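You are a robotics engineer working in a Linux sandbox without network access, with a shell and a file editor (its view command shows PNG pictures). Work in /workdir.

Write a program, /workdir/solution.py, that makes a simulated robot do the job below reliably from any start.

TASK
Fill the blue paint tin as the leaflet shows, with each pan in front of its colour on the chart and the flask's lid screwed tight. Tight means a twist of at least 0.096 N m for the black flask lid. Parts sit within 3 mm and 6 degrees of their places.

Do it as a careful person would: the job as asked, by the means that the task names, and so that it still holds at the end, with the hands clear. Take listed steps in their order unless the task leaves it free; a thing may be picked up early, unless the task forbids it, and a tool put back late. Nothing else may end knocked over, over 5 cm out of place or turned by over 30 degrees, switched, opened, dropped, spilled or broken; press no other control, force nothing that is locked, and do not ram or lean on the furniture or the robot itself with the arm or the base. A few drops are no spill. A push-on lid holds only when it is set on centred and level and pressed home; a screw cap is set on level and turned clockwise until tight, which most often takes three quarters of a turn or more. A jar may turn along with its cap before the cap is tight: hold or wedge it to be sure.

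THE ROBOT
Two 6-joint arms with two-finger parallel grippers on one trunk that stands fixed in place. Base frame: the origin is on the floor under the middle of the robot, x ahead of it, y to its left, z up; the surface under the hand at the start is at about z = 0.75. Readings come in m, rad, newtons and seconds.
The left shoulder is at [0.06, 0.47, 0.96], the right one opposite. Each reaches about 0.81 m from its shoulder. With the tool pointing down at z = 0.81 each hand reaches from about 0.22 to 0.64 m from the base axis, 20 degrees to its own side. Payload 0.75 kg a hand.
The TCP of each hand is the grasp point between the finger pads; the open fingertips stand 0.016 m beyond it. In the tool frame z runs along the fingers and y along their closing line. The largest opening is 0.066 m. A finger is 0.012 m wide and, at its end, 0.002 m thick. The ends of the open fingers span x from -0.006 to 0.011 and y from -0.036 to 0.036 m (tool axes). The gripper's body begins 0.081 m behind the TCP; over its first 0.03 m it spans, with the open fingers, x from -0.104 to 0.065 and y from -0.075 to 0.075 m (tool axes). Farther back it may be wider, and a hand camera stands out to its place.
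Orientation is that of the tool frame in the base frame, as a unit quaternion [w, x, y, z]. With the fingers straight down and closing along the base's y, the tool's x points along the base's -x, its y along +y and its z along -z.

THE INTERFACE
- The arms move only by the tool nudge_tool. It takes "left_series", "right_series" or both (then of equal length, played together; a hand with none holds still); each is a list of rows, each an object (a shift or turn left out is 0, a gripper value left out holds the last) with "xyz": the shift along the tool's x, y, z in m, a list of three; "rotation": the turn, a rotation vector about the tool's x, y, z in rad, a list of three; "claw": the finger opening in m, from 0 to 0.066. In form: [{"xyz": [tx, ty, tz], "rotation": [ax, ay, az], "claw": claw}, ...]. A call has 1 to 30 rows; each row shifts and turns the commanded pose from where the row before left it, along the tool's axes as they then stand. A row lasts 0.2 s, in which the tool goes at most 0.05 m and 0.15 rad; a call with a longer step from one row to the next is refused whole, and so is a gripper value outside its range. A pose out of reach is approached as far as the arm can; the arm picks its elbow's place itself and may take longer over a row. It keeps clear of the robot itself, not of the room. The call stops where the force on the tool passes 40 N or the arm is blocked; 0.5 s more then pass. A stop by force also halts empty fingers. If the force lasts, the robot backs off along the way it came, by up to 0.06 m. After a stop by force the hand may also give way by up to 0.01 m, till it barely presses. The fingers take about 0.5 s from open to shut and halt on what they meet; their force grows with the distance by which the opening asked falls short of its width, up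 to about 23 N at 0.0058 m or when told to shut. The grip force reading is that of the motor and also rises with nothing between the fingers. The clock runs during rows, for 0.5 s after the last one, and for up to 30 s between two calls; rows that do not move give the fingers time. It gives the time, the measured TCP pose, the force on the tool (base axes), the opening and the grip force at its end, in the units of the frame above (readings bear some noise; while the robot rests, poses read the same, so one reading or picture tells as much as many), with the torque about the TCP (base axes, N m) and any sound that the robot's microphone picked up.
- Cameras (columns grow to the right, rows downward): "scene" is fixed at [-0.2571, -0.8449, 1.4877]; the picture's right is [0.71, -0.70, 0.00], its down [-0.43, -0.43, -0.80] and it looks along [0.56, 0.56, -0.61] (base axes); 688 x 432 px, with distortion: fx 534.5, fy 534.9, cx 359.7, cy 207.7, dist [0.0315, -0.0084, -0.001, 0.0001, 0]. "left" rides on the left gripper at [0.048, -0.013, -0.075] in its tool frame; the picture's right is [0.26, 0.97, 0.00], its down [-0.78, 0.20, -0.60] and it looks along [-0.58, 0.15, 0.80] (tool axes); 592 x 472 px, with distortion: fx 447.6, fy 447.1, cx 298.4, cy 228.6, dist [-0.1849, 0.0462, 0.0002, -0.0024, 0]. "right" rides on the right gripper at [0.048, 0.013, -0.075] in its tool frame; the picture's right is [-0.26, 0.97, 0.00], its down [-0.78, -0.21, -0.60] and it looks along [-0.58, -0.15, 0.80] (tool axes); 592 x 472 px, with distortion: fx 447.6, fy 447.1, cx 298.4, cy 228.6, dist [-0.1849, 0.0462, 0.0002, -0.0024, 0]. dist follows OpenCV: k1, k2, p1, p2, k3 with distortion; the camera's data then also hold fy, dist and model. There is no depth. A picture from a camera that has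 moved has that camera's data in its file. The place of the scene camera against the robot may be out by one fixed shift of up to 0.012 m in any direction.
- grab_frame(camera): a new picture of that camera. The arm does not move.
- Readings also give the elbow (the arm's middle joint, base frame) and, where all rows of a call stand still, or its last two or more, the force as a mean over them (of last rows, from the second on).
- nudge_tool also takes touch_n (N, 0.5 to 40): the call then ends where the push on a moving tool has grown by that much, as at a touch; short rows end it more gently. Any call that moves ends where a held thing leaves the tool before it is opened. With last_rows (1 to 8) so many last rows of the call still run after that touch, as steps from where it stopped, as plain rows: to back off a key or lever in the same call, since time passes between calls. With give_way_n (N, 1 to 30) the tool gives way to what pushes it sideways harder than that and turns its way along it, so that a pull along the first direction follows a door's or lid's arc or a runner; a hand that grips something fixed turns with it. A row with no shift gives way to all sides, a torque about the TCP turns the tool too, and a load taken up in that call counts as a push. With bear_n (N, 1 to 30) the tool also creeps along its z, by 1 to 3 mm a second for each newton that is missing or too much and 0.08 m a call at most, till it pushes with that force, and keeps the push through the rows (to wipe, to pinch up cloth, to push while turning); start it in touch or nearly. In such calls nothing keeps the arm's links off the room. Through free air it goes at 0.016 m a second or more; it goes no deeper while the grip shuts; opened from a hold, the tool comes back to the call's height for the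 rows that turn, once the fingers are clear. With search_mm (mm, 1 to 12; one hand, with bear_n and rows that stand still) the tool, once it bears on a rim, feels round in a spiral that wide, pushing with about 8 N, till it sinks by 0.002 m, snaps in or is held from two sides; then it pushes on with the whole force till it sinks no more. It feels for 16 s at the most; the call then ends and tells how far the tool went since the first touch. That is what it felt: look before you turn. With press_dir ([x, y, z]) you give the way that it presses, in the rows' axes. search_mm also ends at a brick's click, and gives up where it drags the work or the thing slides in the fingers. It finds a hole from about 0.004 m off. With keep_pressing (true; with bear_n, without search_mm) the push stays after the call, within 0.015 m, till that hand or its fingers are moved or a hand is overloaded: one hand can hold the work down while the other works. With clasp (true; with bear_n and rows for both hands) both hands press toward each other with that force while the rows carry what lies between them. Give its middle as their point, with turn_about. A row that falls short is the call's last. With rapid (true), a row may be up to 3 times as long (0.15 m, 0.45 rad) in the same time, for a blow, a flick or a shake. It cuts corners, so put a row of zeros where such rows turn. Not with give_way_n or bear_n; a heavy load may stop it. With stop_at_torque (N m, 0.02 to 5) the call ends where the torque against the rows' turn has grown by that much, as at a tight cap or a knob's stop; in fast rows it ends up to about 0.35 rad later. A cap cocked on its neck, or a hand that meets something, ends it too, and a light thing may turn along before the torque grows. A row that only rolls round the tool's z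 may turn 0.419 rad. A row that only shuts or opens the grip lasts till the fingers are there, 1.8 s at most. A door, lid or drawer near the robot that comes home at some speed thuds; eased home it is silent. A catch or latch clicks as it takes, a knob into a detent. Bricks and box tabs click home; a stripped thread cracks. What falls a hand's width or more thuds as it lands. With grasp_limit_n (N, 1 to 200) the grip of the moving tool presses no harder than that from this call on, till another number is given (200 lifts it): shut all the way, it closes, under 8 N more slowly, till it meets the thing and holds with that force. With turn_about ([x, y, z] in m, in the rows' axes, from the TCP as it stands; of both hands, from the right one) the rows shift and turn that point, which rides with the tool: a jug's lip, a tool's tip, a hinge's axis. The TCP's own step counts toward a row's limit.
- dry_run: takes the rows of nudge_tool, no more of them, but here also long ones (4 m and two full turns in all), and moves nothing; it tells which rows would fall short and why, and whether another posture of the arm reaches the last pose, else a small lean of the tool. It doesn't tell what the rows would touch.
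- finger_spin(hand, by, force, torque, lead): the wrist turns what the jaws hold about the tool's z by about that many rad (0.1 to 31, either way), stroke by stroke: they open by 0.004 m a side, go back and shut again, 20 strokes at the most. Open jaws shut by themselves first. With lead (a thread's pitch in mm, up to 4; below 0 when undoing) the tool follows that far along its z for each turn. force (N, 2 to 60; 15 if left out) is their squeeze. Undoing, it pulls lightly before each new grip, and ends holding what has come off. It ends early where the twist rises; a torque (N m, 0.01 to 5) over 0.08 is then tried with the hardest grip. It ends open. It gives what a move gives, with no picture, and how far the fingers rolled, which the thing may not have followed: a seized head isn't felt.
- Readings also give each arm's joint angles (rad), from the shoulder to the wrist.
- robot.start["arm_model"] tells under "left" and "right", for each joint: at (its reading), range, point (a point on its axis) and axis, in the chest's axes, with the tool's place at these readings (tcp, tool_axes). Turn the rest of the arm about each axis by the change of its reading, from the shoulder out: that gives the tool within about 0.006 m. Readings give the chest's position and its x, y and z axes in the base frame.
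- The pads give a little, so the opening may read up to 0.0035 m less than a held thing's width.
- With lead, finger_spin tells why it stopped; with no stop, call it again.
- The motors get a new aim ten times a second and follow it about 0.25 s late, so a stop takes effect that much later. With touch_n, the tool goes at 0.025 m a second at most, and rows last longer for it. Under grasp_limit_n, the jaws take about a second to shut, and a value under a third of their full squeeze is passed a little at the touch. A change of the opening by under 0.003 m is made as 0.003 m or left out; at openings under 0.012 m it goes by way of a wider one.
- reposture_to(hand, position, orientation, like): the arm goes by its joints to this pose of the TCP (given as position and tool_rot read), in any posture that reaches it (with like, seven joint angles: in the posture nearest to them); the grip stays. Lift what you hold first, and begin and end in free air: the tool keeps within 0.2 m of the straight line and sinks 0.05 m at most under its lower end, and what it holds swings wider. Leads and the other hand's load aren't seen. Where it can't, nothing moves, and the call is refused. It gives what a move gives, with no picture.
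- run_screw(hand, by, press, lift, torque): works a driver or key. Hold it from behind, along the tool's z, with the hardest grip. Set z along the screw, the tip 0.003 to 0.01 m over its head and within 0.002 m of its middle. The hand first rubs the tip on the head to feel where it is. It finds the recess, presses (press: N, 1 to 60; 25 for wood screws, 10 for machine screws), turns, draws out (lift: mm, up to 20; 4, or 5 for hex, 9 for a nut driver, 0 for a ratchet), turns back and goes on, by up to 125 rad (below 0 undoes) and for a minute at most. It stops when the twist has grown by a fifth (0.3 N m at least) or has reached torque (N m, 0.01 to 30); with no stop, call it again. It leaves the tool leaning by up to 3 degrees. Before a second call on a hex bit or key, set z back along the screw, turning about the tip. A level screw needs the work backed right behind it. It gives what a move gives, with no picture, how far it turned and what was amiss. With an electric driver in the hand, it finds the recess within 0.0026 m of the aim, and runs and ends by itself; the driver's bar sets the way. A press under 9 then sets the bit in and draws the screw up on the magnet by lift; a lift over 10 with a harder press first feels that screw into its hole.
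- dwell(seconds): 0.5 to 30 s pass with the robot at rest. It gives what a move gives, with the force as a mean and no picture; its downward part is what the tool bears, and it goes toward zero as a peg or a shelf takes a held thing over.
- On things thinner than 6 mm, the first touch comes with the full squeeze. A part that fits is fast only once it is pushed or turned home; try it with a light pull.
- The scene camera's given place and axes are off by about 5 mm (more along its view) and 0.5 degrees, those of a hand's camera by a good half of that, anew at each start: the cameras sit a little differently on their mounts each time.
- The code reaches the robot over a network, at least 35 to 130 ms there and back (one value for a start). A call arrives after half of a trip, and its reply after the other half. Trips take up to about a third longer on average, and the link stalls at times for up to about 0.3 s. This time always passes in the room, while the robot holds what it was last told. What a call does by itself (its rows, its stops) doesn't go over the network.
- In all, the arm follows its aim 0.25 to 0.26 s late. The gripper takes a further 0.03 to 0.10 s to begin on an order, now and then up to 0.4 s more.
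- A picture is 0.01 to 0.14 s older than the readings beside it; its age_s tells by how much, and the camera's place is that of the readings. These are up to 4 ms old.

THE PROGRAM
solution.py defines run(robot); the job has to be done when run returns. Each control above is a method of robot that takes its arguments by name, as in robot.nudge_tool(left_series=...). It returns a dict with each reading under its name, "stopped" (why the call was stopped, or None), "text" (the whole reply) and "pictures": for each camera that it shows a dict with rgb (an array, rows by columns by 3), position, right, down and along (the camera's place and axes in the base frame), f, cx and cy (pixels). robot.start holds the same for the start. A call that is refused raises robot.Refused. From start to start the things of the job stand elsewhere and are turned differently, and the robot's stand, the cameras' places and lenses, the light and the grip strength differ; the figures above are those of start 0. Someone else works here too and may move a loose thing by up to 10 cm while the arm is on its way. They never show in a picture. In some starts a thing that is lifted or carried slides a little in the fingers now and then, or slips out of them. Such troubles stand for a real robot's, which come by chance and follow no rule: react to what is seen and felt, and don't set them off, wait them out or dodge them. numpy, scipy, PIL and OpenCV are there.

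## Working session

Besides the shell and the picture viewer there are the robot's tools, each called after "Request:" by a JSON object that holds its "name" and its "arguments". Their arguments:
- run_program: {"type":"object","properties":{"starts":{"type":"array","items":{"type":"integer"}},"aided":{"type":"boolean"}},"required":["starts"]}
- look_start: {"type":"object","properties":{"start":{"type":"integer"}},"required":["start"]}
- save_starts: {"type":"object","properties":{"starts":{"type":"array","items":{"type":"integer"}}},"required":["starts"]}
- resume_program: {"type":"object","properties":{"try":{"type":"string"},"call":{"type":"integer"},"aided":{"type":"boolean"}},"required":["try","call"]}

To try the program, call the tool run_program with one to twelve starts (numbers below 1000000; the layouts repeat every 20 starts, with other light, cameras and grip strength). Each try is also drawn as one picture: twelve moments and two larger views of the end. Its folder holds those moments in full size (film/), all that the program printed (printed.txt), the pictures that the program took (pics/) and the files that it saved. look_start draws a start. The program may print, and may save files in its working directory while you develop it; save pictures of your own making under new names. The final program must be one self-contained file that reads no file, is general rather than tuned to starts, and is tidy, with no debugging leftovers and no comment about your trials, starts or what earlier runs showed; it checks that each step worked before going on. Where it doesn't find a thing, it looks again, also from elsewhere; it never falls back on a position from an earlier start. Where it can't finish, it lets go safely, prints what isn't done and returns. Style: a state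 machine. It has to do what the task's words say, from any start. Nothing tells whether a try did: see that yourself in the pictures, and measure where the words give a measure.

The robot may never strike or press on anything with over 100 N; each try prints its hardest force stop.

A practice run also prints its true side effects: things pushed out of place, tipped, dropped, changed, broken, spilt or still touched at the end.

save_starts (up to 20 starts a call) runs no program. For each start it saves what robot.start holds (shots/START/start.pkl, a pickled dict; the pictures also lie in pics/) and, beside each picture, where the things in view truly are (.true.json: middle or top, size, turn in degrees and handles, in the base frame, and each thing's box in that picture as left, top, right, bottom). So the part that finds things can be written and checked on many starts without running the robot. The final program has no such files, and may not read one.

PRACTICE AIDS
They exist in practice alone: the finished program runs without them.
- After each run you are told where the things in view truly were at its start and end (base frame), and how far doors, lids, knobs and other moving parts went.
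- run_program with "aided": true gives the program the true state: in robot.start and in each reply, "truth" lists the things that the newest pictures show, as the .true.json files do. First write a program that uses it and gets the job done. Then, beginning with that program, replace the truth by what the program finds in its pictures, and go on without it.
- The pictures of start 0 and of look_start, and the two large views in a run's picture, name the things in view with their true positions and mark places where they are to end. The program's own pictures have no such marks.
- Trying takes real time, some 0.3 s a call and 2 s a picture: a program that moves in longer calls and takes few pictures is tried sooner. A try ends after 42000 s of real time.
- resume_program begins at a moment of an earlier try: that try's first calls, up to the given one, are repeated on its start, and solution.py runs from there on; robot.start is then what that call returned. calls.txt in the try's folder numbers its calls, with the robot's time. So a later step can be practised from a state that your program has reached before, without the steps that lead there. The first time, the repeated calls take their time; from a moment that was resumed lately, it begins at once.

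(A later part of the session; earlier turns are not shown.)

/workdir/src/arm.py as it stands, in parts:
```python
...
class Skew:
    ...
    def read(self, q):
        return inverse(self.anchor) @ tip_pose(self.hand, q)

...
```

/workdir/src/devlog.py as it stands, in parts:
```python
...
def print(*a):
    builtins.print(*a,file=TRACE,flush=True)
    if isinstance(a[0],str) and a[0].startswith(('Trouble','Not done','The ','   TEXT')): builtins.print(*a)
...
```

```bash
cd /workdir && python3 - <<'E'
import glob,re,collections
N=collections.Counter()
for run in sorted(glob.glob('runs/02[34]_start*')):
    L=open(run+'/trace.txt').read().split('\n');state=None
    for i,l in enumerate(L):
        if l[:1].isupper(): state=l.split()[0]
        if l.startswith('   look') and state in('CARRY','INSERT','LOWER','LAY_IN','CAP','SET_DOWN') and L[i+1].startswith('     fit'):
            n=re.match(r'\s+fit (.*?) [\d.]+ ',L[i+1]).group(1);n='pan' if n.endswith('pan') else n
            bad='None' in L[i+1] and 'None' in L[i+2]
            N[n,state,bad]+=1
            if bad: print(run,l[:12],n,state)
print(sorted(N.items()))
E
grep -A100 "TEST DROP yellow" runs/026_start7/trace.txt | cut -c1-110 | sed -n 70,100p
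```

```text
[(('brush', 'CARRY', False), 23), (('brush', 'LAY_IN', False), 32), (('flask', 'CARRY', False), 20), (('flask', 'INSERT', False), 40), (('flask', 'LOWER', False), 20), (('flask lid', 'CAP', False), 42), (('flask lid', 'CARRY', False), 20), (('pan', 'CARRY', False), 199), (('pan', 'INSERT', False), 326), (('pan', 'SET_DOWN', False), 39)]
     fit yellow pan 0.0 None
     fit yellow pan 0.0 None
Trouble: the yellow pan does not go in
RECOVER yellow pan
     move 10 [-0.8  0.2 -0.1  1.5  4.1 -5.1] q3 2.07
CARRY yellow pan
   look 28 left True [ 0.  -0.1 -0.   0.  -0.2 -1. ] t 149.9
     fit yellow pan 0.0 None
     fit yellow pan 0.0 None
INSERT yellow pan
     move 8 [-0.2 -0.4  0.2 -0.  -6.4 -5.2] q3 2.09
   look 29 left True [-0.1  0.  -0.   0.   0.1 -0.1] t 151.6
     fit yellow pan 0.0 None
     fit yellow pan 0.0 None
     move 2 [-0.6 -0.   0.6  3.5 -2.7  1.1] q3 2.09
     move 1.5 [ 1.5 -1.3  2.6 -7.5 -4.7  8. ] q3 2.09
   look 30 left True [ 0.5 -0.2  0.  -0.   0.1  0.5] t 157.0
     fit yellow pan 0.0 None
     fit yellow pan 0.0 None
RELEASE yellow pan
   look 31 left True [-0.1 -0.1 -0.   0.1 -0.  -0.1] t 159.8
     fit yellow pan 1.0 [ 15.3 100.4  17.7   0.    0.1  -0.1]
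     fit yellow pan 1.0 [ 15.3 100.4  17.7   0.    0.   -0.1]
PLAN orange pan left cost 0.0 tilt 0 final
PICK orange pan
   look 32 left False [0. 0. 0. 0. 0. 0.] t 166.8
     fit orange pan 1.0 [ 40.6 163.9   0.3  -0.1  -0.5 173.1]
     fit orange pan 1.0 [ 40.6 164.    0.2  -0.2  -0.8 173.1]
     seen [('teal pan', [40, 225, -1]), ('green pan', [-28, 156, -1])]
     move 10 [-0.4 -0.8 -0.7  0.3  4.8  3.9] q3 1.91
   look 33 left False [0. 0. 0. 0. 0. 0.] t 169.4
```

```bash
cd /workdir && python3 - <<'E'
import glob,pickle,numpy as np
np.set_printoptions(linewidth=200)
R=[];FREE=[]
for run in sorted(glob.glob('runs/02[1-4]_start*')):
    try: S=pickle.load(open(run+'/state.pkl','rb'))
    except Exception as e: continue
    if not S['parts']: continue
    t=np.array(S['parts'][-1][1]['twists'])
    if len(t)<10: continue
    b=np.median(t[:24]);r=t-b;FREE.append(r[:36])
    print(run[5:],len(t),'base %.2f sd %.3f maxfree2 %.2f'%(b,r[:36].std(),np.minimum(r[:35],r[1:36]).max()),np.round(r[-9:]*100).astype(int))
F=np.array(FREE);print('sd',F.std(),'corr',np.corrcoef(F[:,1:].ravel(),F[:,:-1].ravel())[0,1])
E
```

```text
021_start11 50 base 0.13 sd 0.028 maxfree2 0.05 [ 5  4  2 -1  4  5 14 39 34]
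021_start8 55 base 0.12 sd 0.044 maxfree2 0.03 [10  8  8 13  9 11 13 28 17]
022_start12 61 base 0.13 sd 0.044 maxfree2 0.09 [-5 -1  8 19  8 19 15 24 23]
022_start13 58 base 0.13 sd 0.037 maxfree2 0.06 [-4 -6  0 -6  3 13 15 34 26]
022_start14 55 base 0.15 sd 0.033 maxfree2 0.04 [-2  0  4  2  1  3 11 19 21]
022_start15 70 base 0.12 sd 0.051 maxfree2 0.10 [-4 -8  6  4 -1 12 13 24 19]
022_start17 58 base 0.11 sd 0.033 maxfree2 0.05 [ 4 -5 -4 -4  0  5 15 21 27]
022_start18 52 base 0.10 sd 0.026 maxfree2 0.04 [ 2  4  6  2 -3  1 12 16 19]
023_start16 73 base 0.09 sd 0.046 maxfree2 0.09 [ 6 11 10 14  4  7 14 17 19]
023_start18 57 base 0.09 sd 0.039 maxfree2 0.11 [ 0 -5 -4  0 -3 11 18 23 18]
023_start19 64 base 0.12 sd 0.053 maxfree2 0.10 [ 8  0 -2  7  1  0  6 18 24]
023_start21 66 base 0.16 sd 0.050 maxfree2 0.05 [ 8 -2 12  8 19  9  9 18 29]
023_start22 57 base 0.15 sd 0.034 maxfree2 0.05 [ 3  7  7  6 10 16 14 29 17]
023_start23 72 base 0.13 sd 0.054 maxfree2 0.09 [ 7  9 -3 12 12 17 16 18 23]
023_start24 63 base 0.04 sd 0.030 maxfree2 0.06 [ 7  2  7  4  5 12 16 19 22]
023_start25 52 base 0.09 sd 0.023 maxfree2 0.02 [-4  3  0  7  9 12 14 18 26]
024_start20 52 base 0.13 sd 0.031 maxfree2 0.03 [-4 -4  1  1  8  9 15 37 27]
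024_start22 52 base 0.16 sd 0.033 maxfree2 0.01 [-1 -2  0  6 11 15 14 18 17]
024_start26 50 base 0.16 sd 0.026 maxfree2 0.02 [-4  1 -5  5  2  9 11 17 21]
024_start27 54 base 0.11 sd 0.033 maxfree2 0.07 [ 3  1  5  4  5 11 16 26 33]
024_start28 62 base 0.08 sd 0.035 maxfree2 0.07 [ 2  5  7  4 -2 -2  3 18 18]
024_start29 54 base 0.16 sd 0.035 maxfree2 0.04 [-7 -1 -1 -5 14 14 15 16 23]
024_start30 70 base 0.13 sd 0.045 maxfree2 0.09 [ 9  3  4 17 11  5 16 25 34]
024_start31 53 base 0.13 sd 0.028 maxfree2 0.04 [-1  2 -2 -4 11 11 16 42 40]
024_start32 57 base 0.15 sd 0.048 maxfree2 0.06 [-7 -1 -1 -2 20 14  9 21 25]
024_start33 51 base 0.12 sd 0.031 maxfree2 0.04 [-2  1  3 -3 -2  1 14 18 22]
024_start34 68 base 0.16 sd 0.046 maxfree2 0.10 [ 0  4 -3 -5  0 14 13 18 30]
024_start35 60 base 0.13 sd 0.040 maxfree2 0.09 [ 2  4 -3  5  3 12 13 36 34]
sd 0.03983277559679194 corr 0.2489182158554006
```

```bash
cd /workdir && cat build.sh && wc -l src/*.py && cat src/kin.py src/vis.py
```

```text
#!/bin/bash
cd /workdir; out=""; for n in "$@"; do out="$out src/$n.py"; done; cat $out > solution.py; python3 -m py_compile solution.py && wc -l solution.py
  331 src/arm.py
   67 src/devlog.py
   32 src/exp1.py
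   13 src/exp10.py
   18 src/exp11.py
   46 src/exp2.py
   37 src/exp3.py
   35 src/exp4.py
   65 src/exp5.py
   13 src/exp6.py
   25 src/exp7.py
   28 src/exp8.py
   26 src/exp9.py
   12 src/expcap.py
   72 src/find.py
  440 src/job.py
   97 src/kin.py
  309 src/model.py
    7 src/only.py
  107 src/plan.py
   23 src/resume.py
  314 src/vis.py
 2117 total
from collections import namedtuple
from itertools import islice

import numpy as np
import cv2
from scipy.linalg import block_diag
from scipy.optimize import linear_sum_assignment
from scipy.spatial.transform import Rotation

HANDS = ("left", "right")
SIGN = {"left": -1.0, "right": 1.0}
SHOULDER = {"left": np.array([0.06, 0.47, 0.96]), "right": np.array([0.06, -0.47, 0.96])}
UPPER = np.array([0.05955, 0.0, 0.3])
FOREARM, HAND = 0.3, 0.1997
Q_LOW = np.array([-3.05, -1.81, 0.035, -3.05, -1.83, -3.05])
Q_HIGH = np.array([3.05, 1.22, 3.10, 3.05, 2.19, 3.05])
EX, EY, EZ = np.eye(3)
DOWN = np.diag([-1.0, 1.0, -1.0])


def exp(v):
    return cv2.Rodrigues(np.asarray(v, float).reshape(3, 1))[0]


def log(R):
    return Rotation.from_matrix(R).as_rotvec()


def wrap(a, period=2 * np.pi):
    return (a + period / 2) % period - period / 2


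def chain(hand, q):
    """TCP position, tool axes, and each joint's point and axis."""
    s = SIGN[hand]
    R, p = np.eye(3), SHOULDER[hand]
    points, axes = [], []
    links = (0 * EZ, UPPER, 0 * EZ, FOREARM * EZ, 0 * EZ, HAND * EZ)
    for angle, axis, link in zip(q, (s * EZ, EY, EY, s * EZ, EY, s * EZ), links):
        points.append(p)
        axes.append(R @ axis)
        R = R @ exp(axis * angle)
        p = p + R @ link
    return p, R, np.array(points), np.array(axes)


def fk(hand, q):
    return chain(hand, q)[:2]


def jacobian(hand, q):
    p, _, points, axes = chain(hand, q)
    return np.vstack([np.cross(axes, p - points).T, axes.T])


def gravity(hand, q):
    """Roughly the torque, in N m, that the arm's weight puts on each joint."""
    _, R, points, axes = chain(hand, q)
    masses = ((0.7, points[1:3].mean(0), 2), (0.6, points[2:5:2].mean(0), 3), (0.9, points[4] + 0.09 * R[:, 2], 6))
    return sum(-9.81 * kg * np.cross(axes, at - points)[:, 2] * (np.arange(6) < joints) for kg, at, joints in masses)


def ik(hand, p, R):
    """Elbow-up joint angles for a TCP pose, or None if it is out of reach."""
    s = SIGN[hand]
    w = p - HAND * R[:, 2] - SHOULDER[hand]
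    upper, bend = np.hypot(UPPER[0], UPPER[2]), np.arctan2(UPPER[0], UPPER[2])
    c = (w @ w - upper ** 2 - FOREARM ** 2) / (2 * upper * FOREARM)
    if abs(c) > 1:
        return None
    elbow = np.arccos(c)
    q1 = s * np.arctan2(w[1], w[0])
    lean = np.arctan2(np.hypot(w[0], w[1]), w[2])
    q2 = lean - np.arctan2(FOREARM * np.sin(elbow), upper + FOREARM * c) - bend
    q3 = elbow + bend
    M = (exp(s * q1 * EZ) @ exp((q2 + q3) * EY)).T @ R
    q5 = np.arccos(np.clip(M[2, 2], -1, 1))
    return np.array([q1, q2, q3, s * np.arctan2(M[1, 2], M[0, 2]), q5, s * np.arctan2(M[2, 1], -M[2, 0])])


def read_joints(hand, reply):
    """Joint angles, sharpened by the finer readings of the TCP and the elbow."""
    q = np.delete(np.array(reply[hand + "_joint angles"], float), 2)
    p, R, points, axes = chain(hand, q)
    J = jacobian(hand, q)
    Je = np.cross(axes, points[2] - points).T * [1, 1, 0, 0, 0, 0]
    w, x, y, z = reply[hand + "_tool_rot"]
    turn = log(Rotation.from_quat([x, y, z, w]).as_matrix() @ R.T)
    A = np.vstack([np.eye(6) / 6e-4, J[:3] / 1e-4, J[3:] / 7e-4, Je / 1e-4])
    b = np.r_[np.zeros(6), (reply[hand + "_position"] - p) / 1e-4, turn / 7e-4,
              (reply[hand + "_elbow"] - points[2]) / 1e-4]
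    return q + np.linalg.lstsq(A, b, rcond=None)[0]


def facing(yaw=0.0, tilt=0.0):
    """Tool axes pointing down, turned by yaw, the fingers leaning away from the camera by tilt."""
    return exp(yaw * EZ) @ exp(-tilt * EY) @ DOWN
MM = 1e-3
LIGHT, CHROMA, WARM, COOL, VIVID, PALE = range(6)


def pose(p, R=np.eye(3)):
    T = np.eye(4)
    T[:3, :3], T[:3, 3] = R, p
    return T


def flat(x, y, z, yaw=0.0):
    """A level pose, its place given in mm."""
    return pose(np.array([x, y, z]) * MM, exp(yaw * EZ))


def inverse(T):
    return pose(-T[:3, :3].T @ T[:3, 3], T[:3, :3].T)


def apply(T, X):
    return np.asarray(X) @ T[:3, :3].T + T[:3, 3]


def step(d):
    return pose(d[:3], exp(d[3:]))


def unstep(T):
    return np.r_[T[:3, 3], log(T[:3, :3])]


def difference(A, B):
    """Shift and turn, in the outer axes, that take B to A."""
    return np.r_[A[:3, 3] - B[:3, 3], log(A[:3, :3] @ B[:3, :3].T)]


def shifted(T, d):
    return pose(T[:3, 3] + d[:3], exp(d[3:]) @ T[:3, :3] if len(d) > 3 else T[:3, :3])


def heading(T):
    return np.arctan2(T[1, 0], T[0, 0])


def level(T):
    return pose(T[:3, 3], exp(heading(T) * EZ))


def raised(T, mm):
    return shifted(T, EZ * mm * MM)


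def turned(T, point, yaw):
    """The pose turned about the upright through the point."""
    return pose(point, exp(yaw * EZ)) @ pose(-point) @ T


def cross_matrix(v):
    return np.cross(np.eye(3), v)


def lever(p):
    """Takes a small shift and turn about the origin to the same motion about the point p."""
    return np.block([[np.eye(3), -cross_matrix(p)], [np.zeros((3, 3)), np.eye(3)]])


def sample(image, uv):
    uv = np.asarray(uv, np.float32)
    rows = uv.reshape(len(uv), -1, 2)
    out = cv2.remap(image, rows[..., 0], rows[..., 1], cv2.INTER_LINEAR, borderMode=cv2.BORDER_REPLICATE)
    return out.reshape(uv.shape[:-1] + image.shape[2:])


class View:
    """One picture, with the camera's pose T and the channels in which edges are sought."""

    def __init__(self, picture):
        self.focal = np.array([picture["f"], picture.get("fy", picture["f"])], float)
        self.centre = np.array([picture["cx"], picture["cy"]], float)
        self.dist = np.array(picture.get("dist", np.zeros(5)), float)
        u, _, v = np.linalg.svd(np.stack([picture["right"], picture["down"], picture["along"]], 1))
        self.T = pose(picture["position"], u @ v)
        rgb = cv2.GaussianBlur(np.asarray(picture["rgb"], np.float32), (0, 0), 0.7)
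        high, low = rgb.max(2), rgb.min(2)
        plain = (high - low < 0.3 * high) & (high >= np.percentile(high, 60))
        white = np.percentile(rgb[plain] if plain.sum() > 500 else rgb.reshape(-1, 3), 80, axis=0)
        self.rgb = (rgb / np.maximum(white, 1)).astype(np.float32)
        self.hsv = cv2.cvtColor(self.rgb, cv2.COLOR_RGB2HSV)
        high, low = self.rgb.max(2), self.rgb.min(2)
        self.size = np.array(high.shape[::-1])
        red, blue = self.rgb[..., 0], self.rgb[..., 2]
        cool = cv2.GaussianBlur(np.clip(4 * (blue - red) / (blue + red + 0.05), -0.2, 0.5), (0, 0), 1.0)
        self.channels = np.stack([self.rgb.mean(2), high - low, red - blue, cool, (high - low) / (high + 0.05), low])
        self.masked = np.zeros(high.shape, bool)

    def pixel(self, Y):
        """Pixels of points given in the camera's axes."""
        z = np.maximum(Y[..., 2], 1e-3)
        x, y = np.clip(Y[..., 0] / z, -1.3, 1.3), np.clip(Y[..., 1] / z, -1.3, 1.3)
        k1, k2, p1, p2, k3 = self.dist
        r2 = x * x + y * y
        g = 1 + r2 * (k1 + r2 * (k2 + r2 * k3))
        bent = [x * g + 2 * p1 * x * y + p2 * (r2 + 2 * x * x), y * g + p1 * (r2 + 2 * y * y) + 2 * p2 * x * y]
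        return np.stack(bent, -1) * self.focal + self.centre

    def project(self, X):
        return self.pixel(apply(inverse(self.T), X))

    def on_plane(self, uv, z):
        """Where the rays through these pixels meet the level plane at z."""
        K = np.array([[self.focal[0], 0, self.centre[0]], [0, self.focal[1], self.centre[1]], [0, 0, 1]])
        plain = cv2.undistortPointsIter(np.asarray(uv, float).reshape(-1, 1, 2), K, self.dist, None, None,
                                        (cv2.TERM_CRITERIA_COUNT, 15, 0)).reshape(-1, 2)
        rays = np.c_[plain, np.ones(len(plain))] @ self.T[:3, :3].T
        return self.T[:3, 3] + rays * ((z - self.T[2, 3]) / np.minimum(rays[:, 2], -1e-3))[:, None]

    def inside(self, uv, margin=3):
        return np.all((uv >= margin) & (uv <= self.size - 1 - margin), -1)

    def clear(self, uv):
        i = np.clip(np.round(uv).astype(int), 0, self.size - 1)
        return self.inside(uv) & ~self.masked[i[..., 1], i[..., 0]]

    def tinted(self, hues, vivid=0.22):
        hue, saturation, value = np.moveaxis(self.hsv, 2, 0)
        return ((hue - hues[0]) % 360 < hues[1] - hues[0]) & (saturation > vivid) & (value > 0.12) & ~self.masked

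    def cover(self, Y, grow=2):
        """Leaves out the pixels behind the hull of these points (camera's axes)."""
        mask = np.zeros(self.masked.shape, np.uint8)
        hull = cv2.convexHull(np.round(self.pixel(Y)).astype(np.int32))
        cv2.fillConvexPoly(mask, hull, 1)
        cv2.polylines(mask, [hull], True, 1, 2 * grow)
        self.masked = self.masked | (mask > 0)

    def patches(self, mask, z):
        """Middle, heading, length, width and filled share of each patch, laid on the level plane at z."""
        mask = cv2.morphologyEx(mask.astype(np.uint8), cv2.MORPH_OPEN, np.ones((3, 3), np.uint8))
        found = []
        for contour in cv2.findContours(mask, cv2.RETR_LIST, cv2.CHAIN_APPROX_NONE)[0]:
            if len(contour) < 20:
                continue
            points = (self.on_plane(contour[:, 0], z)[:, :2] / MM).astype(np.float32)
            middle, (a, b), angle = cv2.minAreaRect(points)
            found.append((np.array(middle), np.radians(angle + 90 * (b > a)), max(a, b), min(a, b),
                          cv2.contourArea(points) / max(a * b, 1e-6)))
        return found

    def spots(self, image, levels, z, lengths, widths):
        """Middle and heading of the compact patches of this size that stand out at any of the levels."""
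        soft = cv2.GaussianBlur(image, (0, 0), 1.5)
        plain = (self.hsv[..., 1] < 0.45) & ~self.masked
        found = []
        for least in levels:
            found += [(-fill, tuple(middle), yaw) for middle, yaw, length, width, fill
                      in self.patches((soft > least) & plain, z)
                      if lengths[0] < length < lengths[1] and widths[0] < width < widths[1] and fill > 0.55]
        kept = []
        for _, middle, yaw in sorted(found):
            if all(np.linalg.norm(np.subtract(middle, other)) > 5 for other, _ in kept):
                kept.append((middle, yaw))
        return kept[:10]


def edge(a, b, high, channel, spacing=2.5, trim=1.0):
    """Rows [point, tangent, side on which the channel is higher, channel] along an edge given in mm."""
    a, b = np.array(a, float), np.array(b, float)
    length = np.linalg.norm(b - a)
    t = (b - a) / length
    s = np.linspace(trim, length - trim, max(2, int(length / spacing)))
    return np.array([np.r_[(a + t * d) * MM, t, high, channel] for d in s])


def frame(x, y, z, hx, hy, inward, channel, **options):
    """The four edges of a level rectangle; inward is 1 if the channel is higher inside it."""
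    rows = []
    for s in (-1, 1):
        rows.append(edge((x + s * hx, y - hy, z), (x + s * hx, y + hy, z), -s * inward * EX, channel, **options))
        rows.append(edge((x - hx, y + s * hy, z), (x + hx, y + s * hy, z), -s * inward * EY, channel, **options))
    return np.vstack(rows)


def ring(radius, z, inward, channel, count=40):
    a = np.arange(count) * 2 * np.pi / count
    out = np.c_[np.cos(a), np.sin(a), 0 * a]
    return np.c_[(out * radius + z * EZ) * MM, np.cross(EZ, out), -inward * out, np.full(count, channel)]


def box_outline(eye, half, top, radius, channel):
    """The silhouette of an upright square box with rounded edges; the channel is higher inside it."""
    core, rows = half - radius, []
    for k in range(4):
        out, along = core * exp(k * np.pi / 2 * EZ)[:, :2].T
        seen, next_seen = (eye @ side > core ** 2 * MM for side in (out, along))
        low, high = out + radius * EZ, out + (top - radius) * EZ
        middle = low if seen else high
        for a, b in [(middle - along, middle + along), (low + along, high + along)][:1 + (seen != next_seen)]:
            n = np.cross(b - a, eye / MM - a)
            n *= np.sign(n @ (a - top / 2 * EZ)) / np.linalg.norm(n)
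            rows.append(edge(a + radius * n, b + radius * n, -n, channel, 2))
    return np.vstack(rows)


def block(x, y, z0, z1, hx, hy):
    return np.array([[x - hx, y - hy, z0], [x + hx, y + hy, z1]]) * MM


def corners(box):
    return np.array([[box[i, 0], box[j, 1], box[k, 2]] for i in (0, 1) for j in (0, 1) for k in (0, 1)])


def distance(X, box):
    """The least distance from the points to the box."""
    return np.linalg.norm(np.maximum(np.maximum(box[0] - X, X - box[1]), 0), axis=1).min()


def hidden(X, eye, blocks):
    """Which points lie behind one of the blocks, seen from the eye."""
    d = eye - X
    d = d / np.linalg.norm(d, axis=1)[:, None] + 1e-12
    t = (np.asarray(blocks)[None] - (X + d * 0.4 * MM)[:, None, None]) / d[:, None, None]
    near, far = t.min(2).max(2), t.max(2).min(2)
    return np.any(far > np.maximum(near, 0), 1)


def outline(view, C, edges):
    """Pixels and picture normals (toward the higher side) of edges, C taking them to camera axes."""
    uv = view.pixel(apply(C, edges[:, :3]))
    t = view.pixel(apply(C, edges[:, :3] + edges[:, 3:6] * MM)) - uv
    side = view.pixel(apply(C, edges[:, :3] + edges[:, 6:9] * MM)) - uv
    n = np.c_[-t[:, 1], t[:, 0]] / (np.linalg.norm(t, axis=1)[:, None] + 1e-9)
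    return uv, n * np.sign(np.sum(n * side, 1))[:, None]


def seek(view, uv, n, channel, reach):
    """Distance along each normal to the best rising edge, and that edge's strength."""
    s = np.arange(-reach - 2, reach + 3)
    t = np.c_[-n[:, 1], n[:, 0]]
    grid = uv[:, None, None] + s[None, :, None, None] * n[:, None, None] \
        + np.array([-2, 0, 2])[None, None, :, None] * t[:, None, None]
    profile = np.zeros(grid.shape[:2])
    for c in np.unique(channel):
        profile[channel == c] = sample(view.channels[int(c)], grid[channel == c]).mean(2)
    rise = profile[:, 2:] - profile[:, :-2]
    mid = rise[:, 1:-1]
    peak = view.clear(grid[:, 2:-2, 1]) & (mid >= rise[:, :-2]) & (mid >= rise[:, 2:]) & (mid > 0)
    worth = np.where(peak, np.sqrt(np.clip(mid, 0, 0.25)) * np.exp(-0.6 * (s[2:-2] / reach) ** 2), 0)
    k = worth.argmax(1)
    i = np.arange(len(k))
    a, b, c = rise[i, k], rise[i, k + 1], rise[i, k + 2]
    offset = s[2:-2][k] + 0.5 * (a - c) / np.minimum(a - 2 * b + c, -1e-9)
    return np.where(peak[i, k], offset, 0), np.where(peak[i, k], b, 0)


def matched(view, T, edges):
    """The share of these edges, of a thing at T, that the picture shows."""
    offset, strength = seek(view, *outline(view, inverse(view.T) @ T, edges), edges[:, 9], 2)
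    return np.mean((np.abs(offset) < 1.2) & (strength > 0.018))


def best_shift(view, uv, n, channel, reach, rank):
    """The shift of the whole outline, in pixels, that puts most of it on edges; with a rank, a next best one."""
    s = np.arange(-reach, reach + 1, 2)
    shifts = np.stack(np.meshgrid(s, s), -1).reshape(-1, 2)
    score = np.zeros(len(shifts))
    for c in np.unique(channel):
        soft = cv2.GaussianBlur(view.channels[int(c)], (0, 0), 2.0)
        at = np.round(uv[channel == c]).astype(int)[:, None] + shifts[None]
        i = np.clip(at, 0, view.size - 1)
        slope = sum(cv2.Sobel(soft, cv2.CV_32F, 1 - k, k)[i[..., 1], i[..., 0]] * n[channel == c, k, None]
                    for k in (0, 1))
        score += (np.tanh(slope / 0.12) * view.clear(at)).sum(0)
    score *= np.exp(-0.1 * np.sum(shifts ** 2, 1) / reach ** 2)
    for _ in range(rank):
        score[np.linalg.norm(shifts - shifts[score.argmax()], axis=1) < 9] = -np.inf
    return shifts[score.argmax()]


Fit = namedtuple("Fit", "C covariance share count")


def align(view, C, model, spread, reaches=(10, 6, 4, 3, 2), search=0, rank=0):
    """Fits the pose C (model to camera) of a model to the picture's edges.

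    model gives the edges seen from an eye. spread is the covariance of the first guess in the
    model's axes, or its six deviations. share is the part of the outline in view that was matched.
    """
    prior = C
    weight = np.linalg.inv(spread if np.ndim(spread) == 2 else np.diag(np.square(spread)))
    for reach in ((0,) if search else ()) + tuple(reaches):
        edges = model(inverse(C)[:3, 3])
        edges = edges[view.clear(view.pixel(apply(C, edges[:, :3])))]
        if len(edges) < 8:
            return Fit(prior, np.linalg.inv(weight), 0.0, 0)
        uv, n = outline(view, C, edges)
        if reach:
            offset, strength = seek(view, uv, n, edges[:, 9], reach)
        else:
            offset, strength = n @ best_shift(view, uv, n, edges[:, 9], search, rank), np.ones(len(uv))
        goal = np.sum(uv * n, 1) + offset
        trust = np.clip((strength - 0.012) / 0.06, 0, 1)
        for _ in range(3):
            now, *nudged = (np.sum(view.pixel(apply(T, edges[:, :3])) * n, 1) for T in [C] + [C @ N for N in NUDGES])
            J = (np.array(nudged) - now).T / 1e-5
            r = goal - now
            scale = max(0.5, 0.25 * reach, np.median(np.abs(r[trust >= trust.mean()]))) if reach else 20
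            w = trust / (1 + (r / scale) ** 2) ** 2 / min(scale, 2) ** 2 / 2
            H = J.T @ (J * w[:, None]) + weight
            C = C @ step(np.linalg.solve(H, J.T @ (w * r) - weight @ unstep(inverse(prior) @ C)))
    count = int(np.sum((np.abs(r) < np.where(edges[:, 9] == COOL, 2.2, 1.2)) & (trust > 0.1)))
    return Fit(C, np.linalg.inv(H), count / len(edges), count)


NUDGES = [step(d * 1e-5) for d in np.eye(6)]
```

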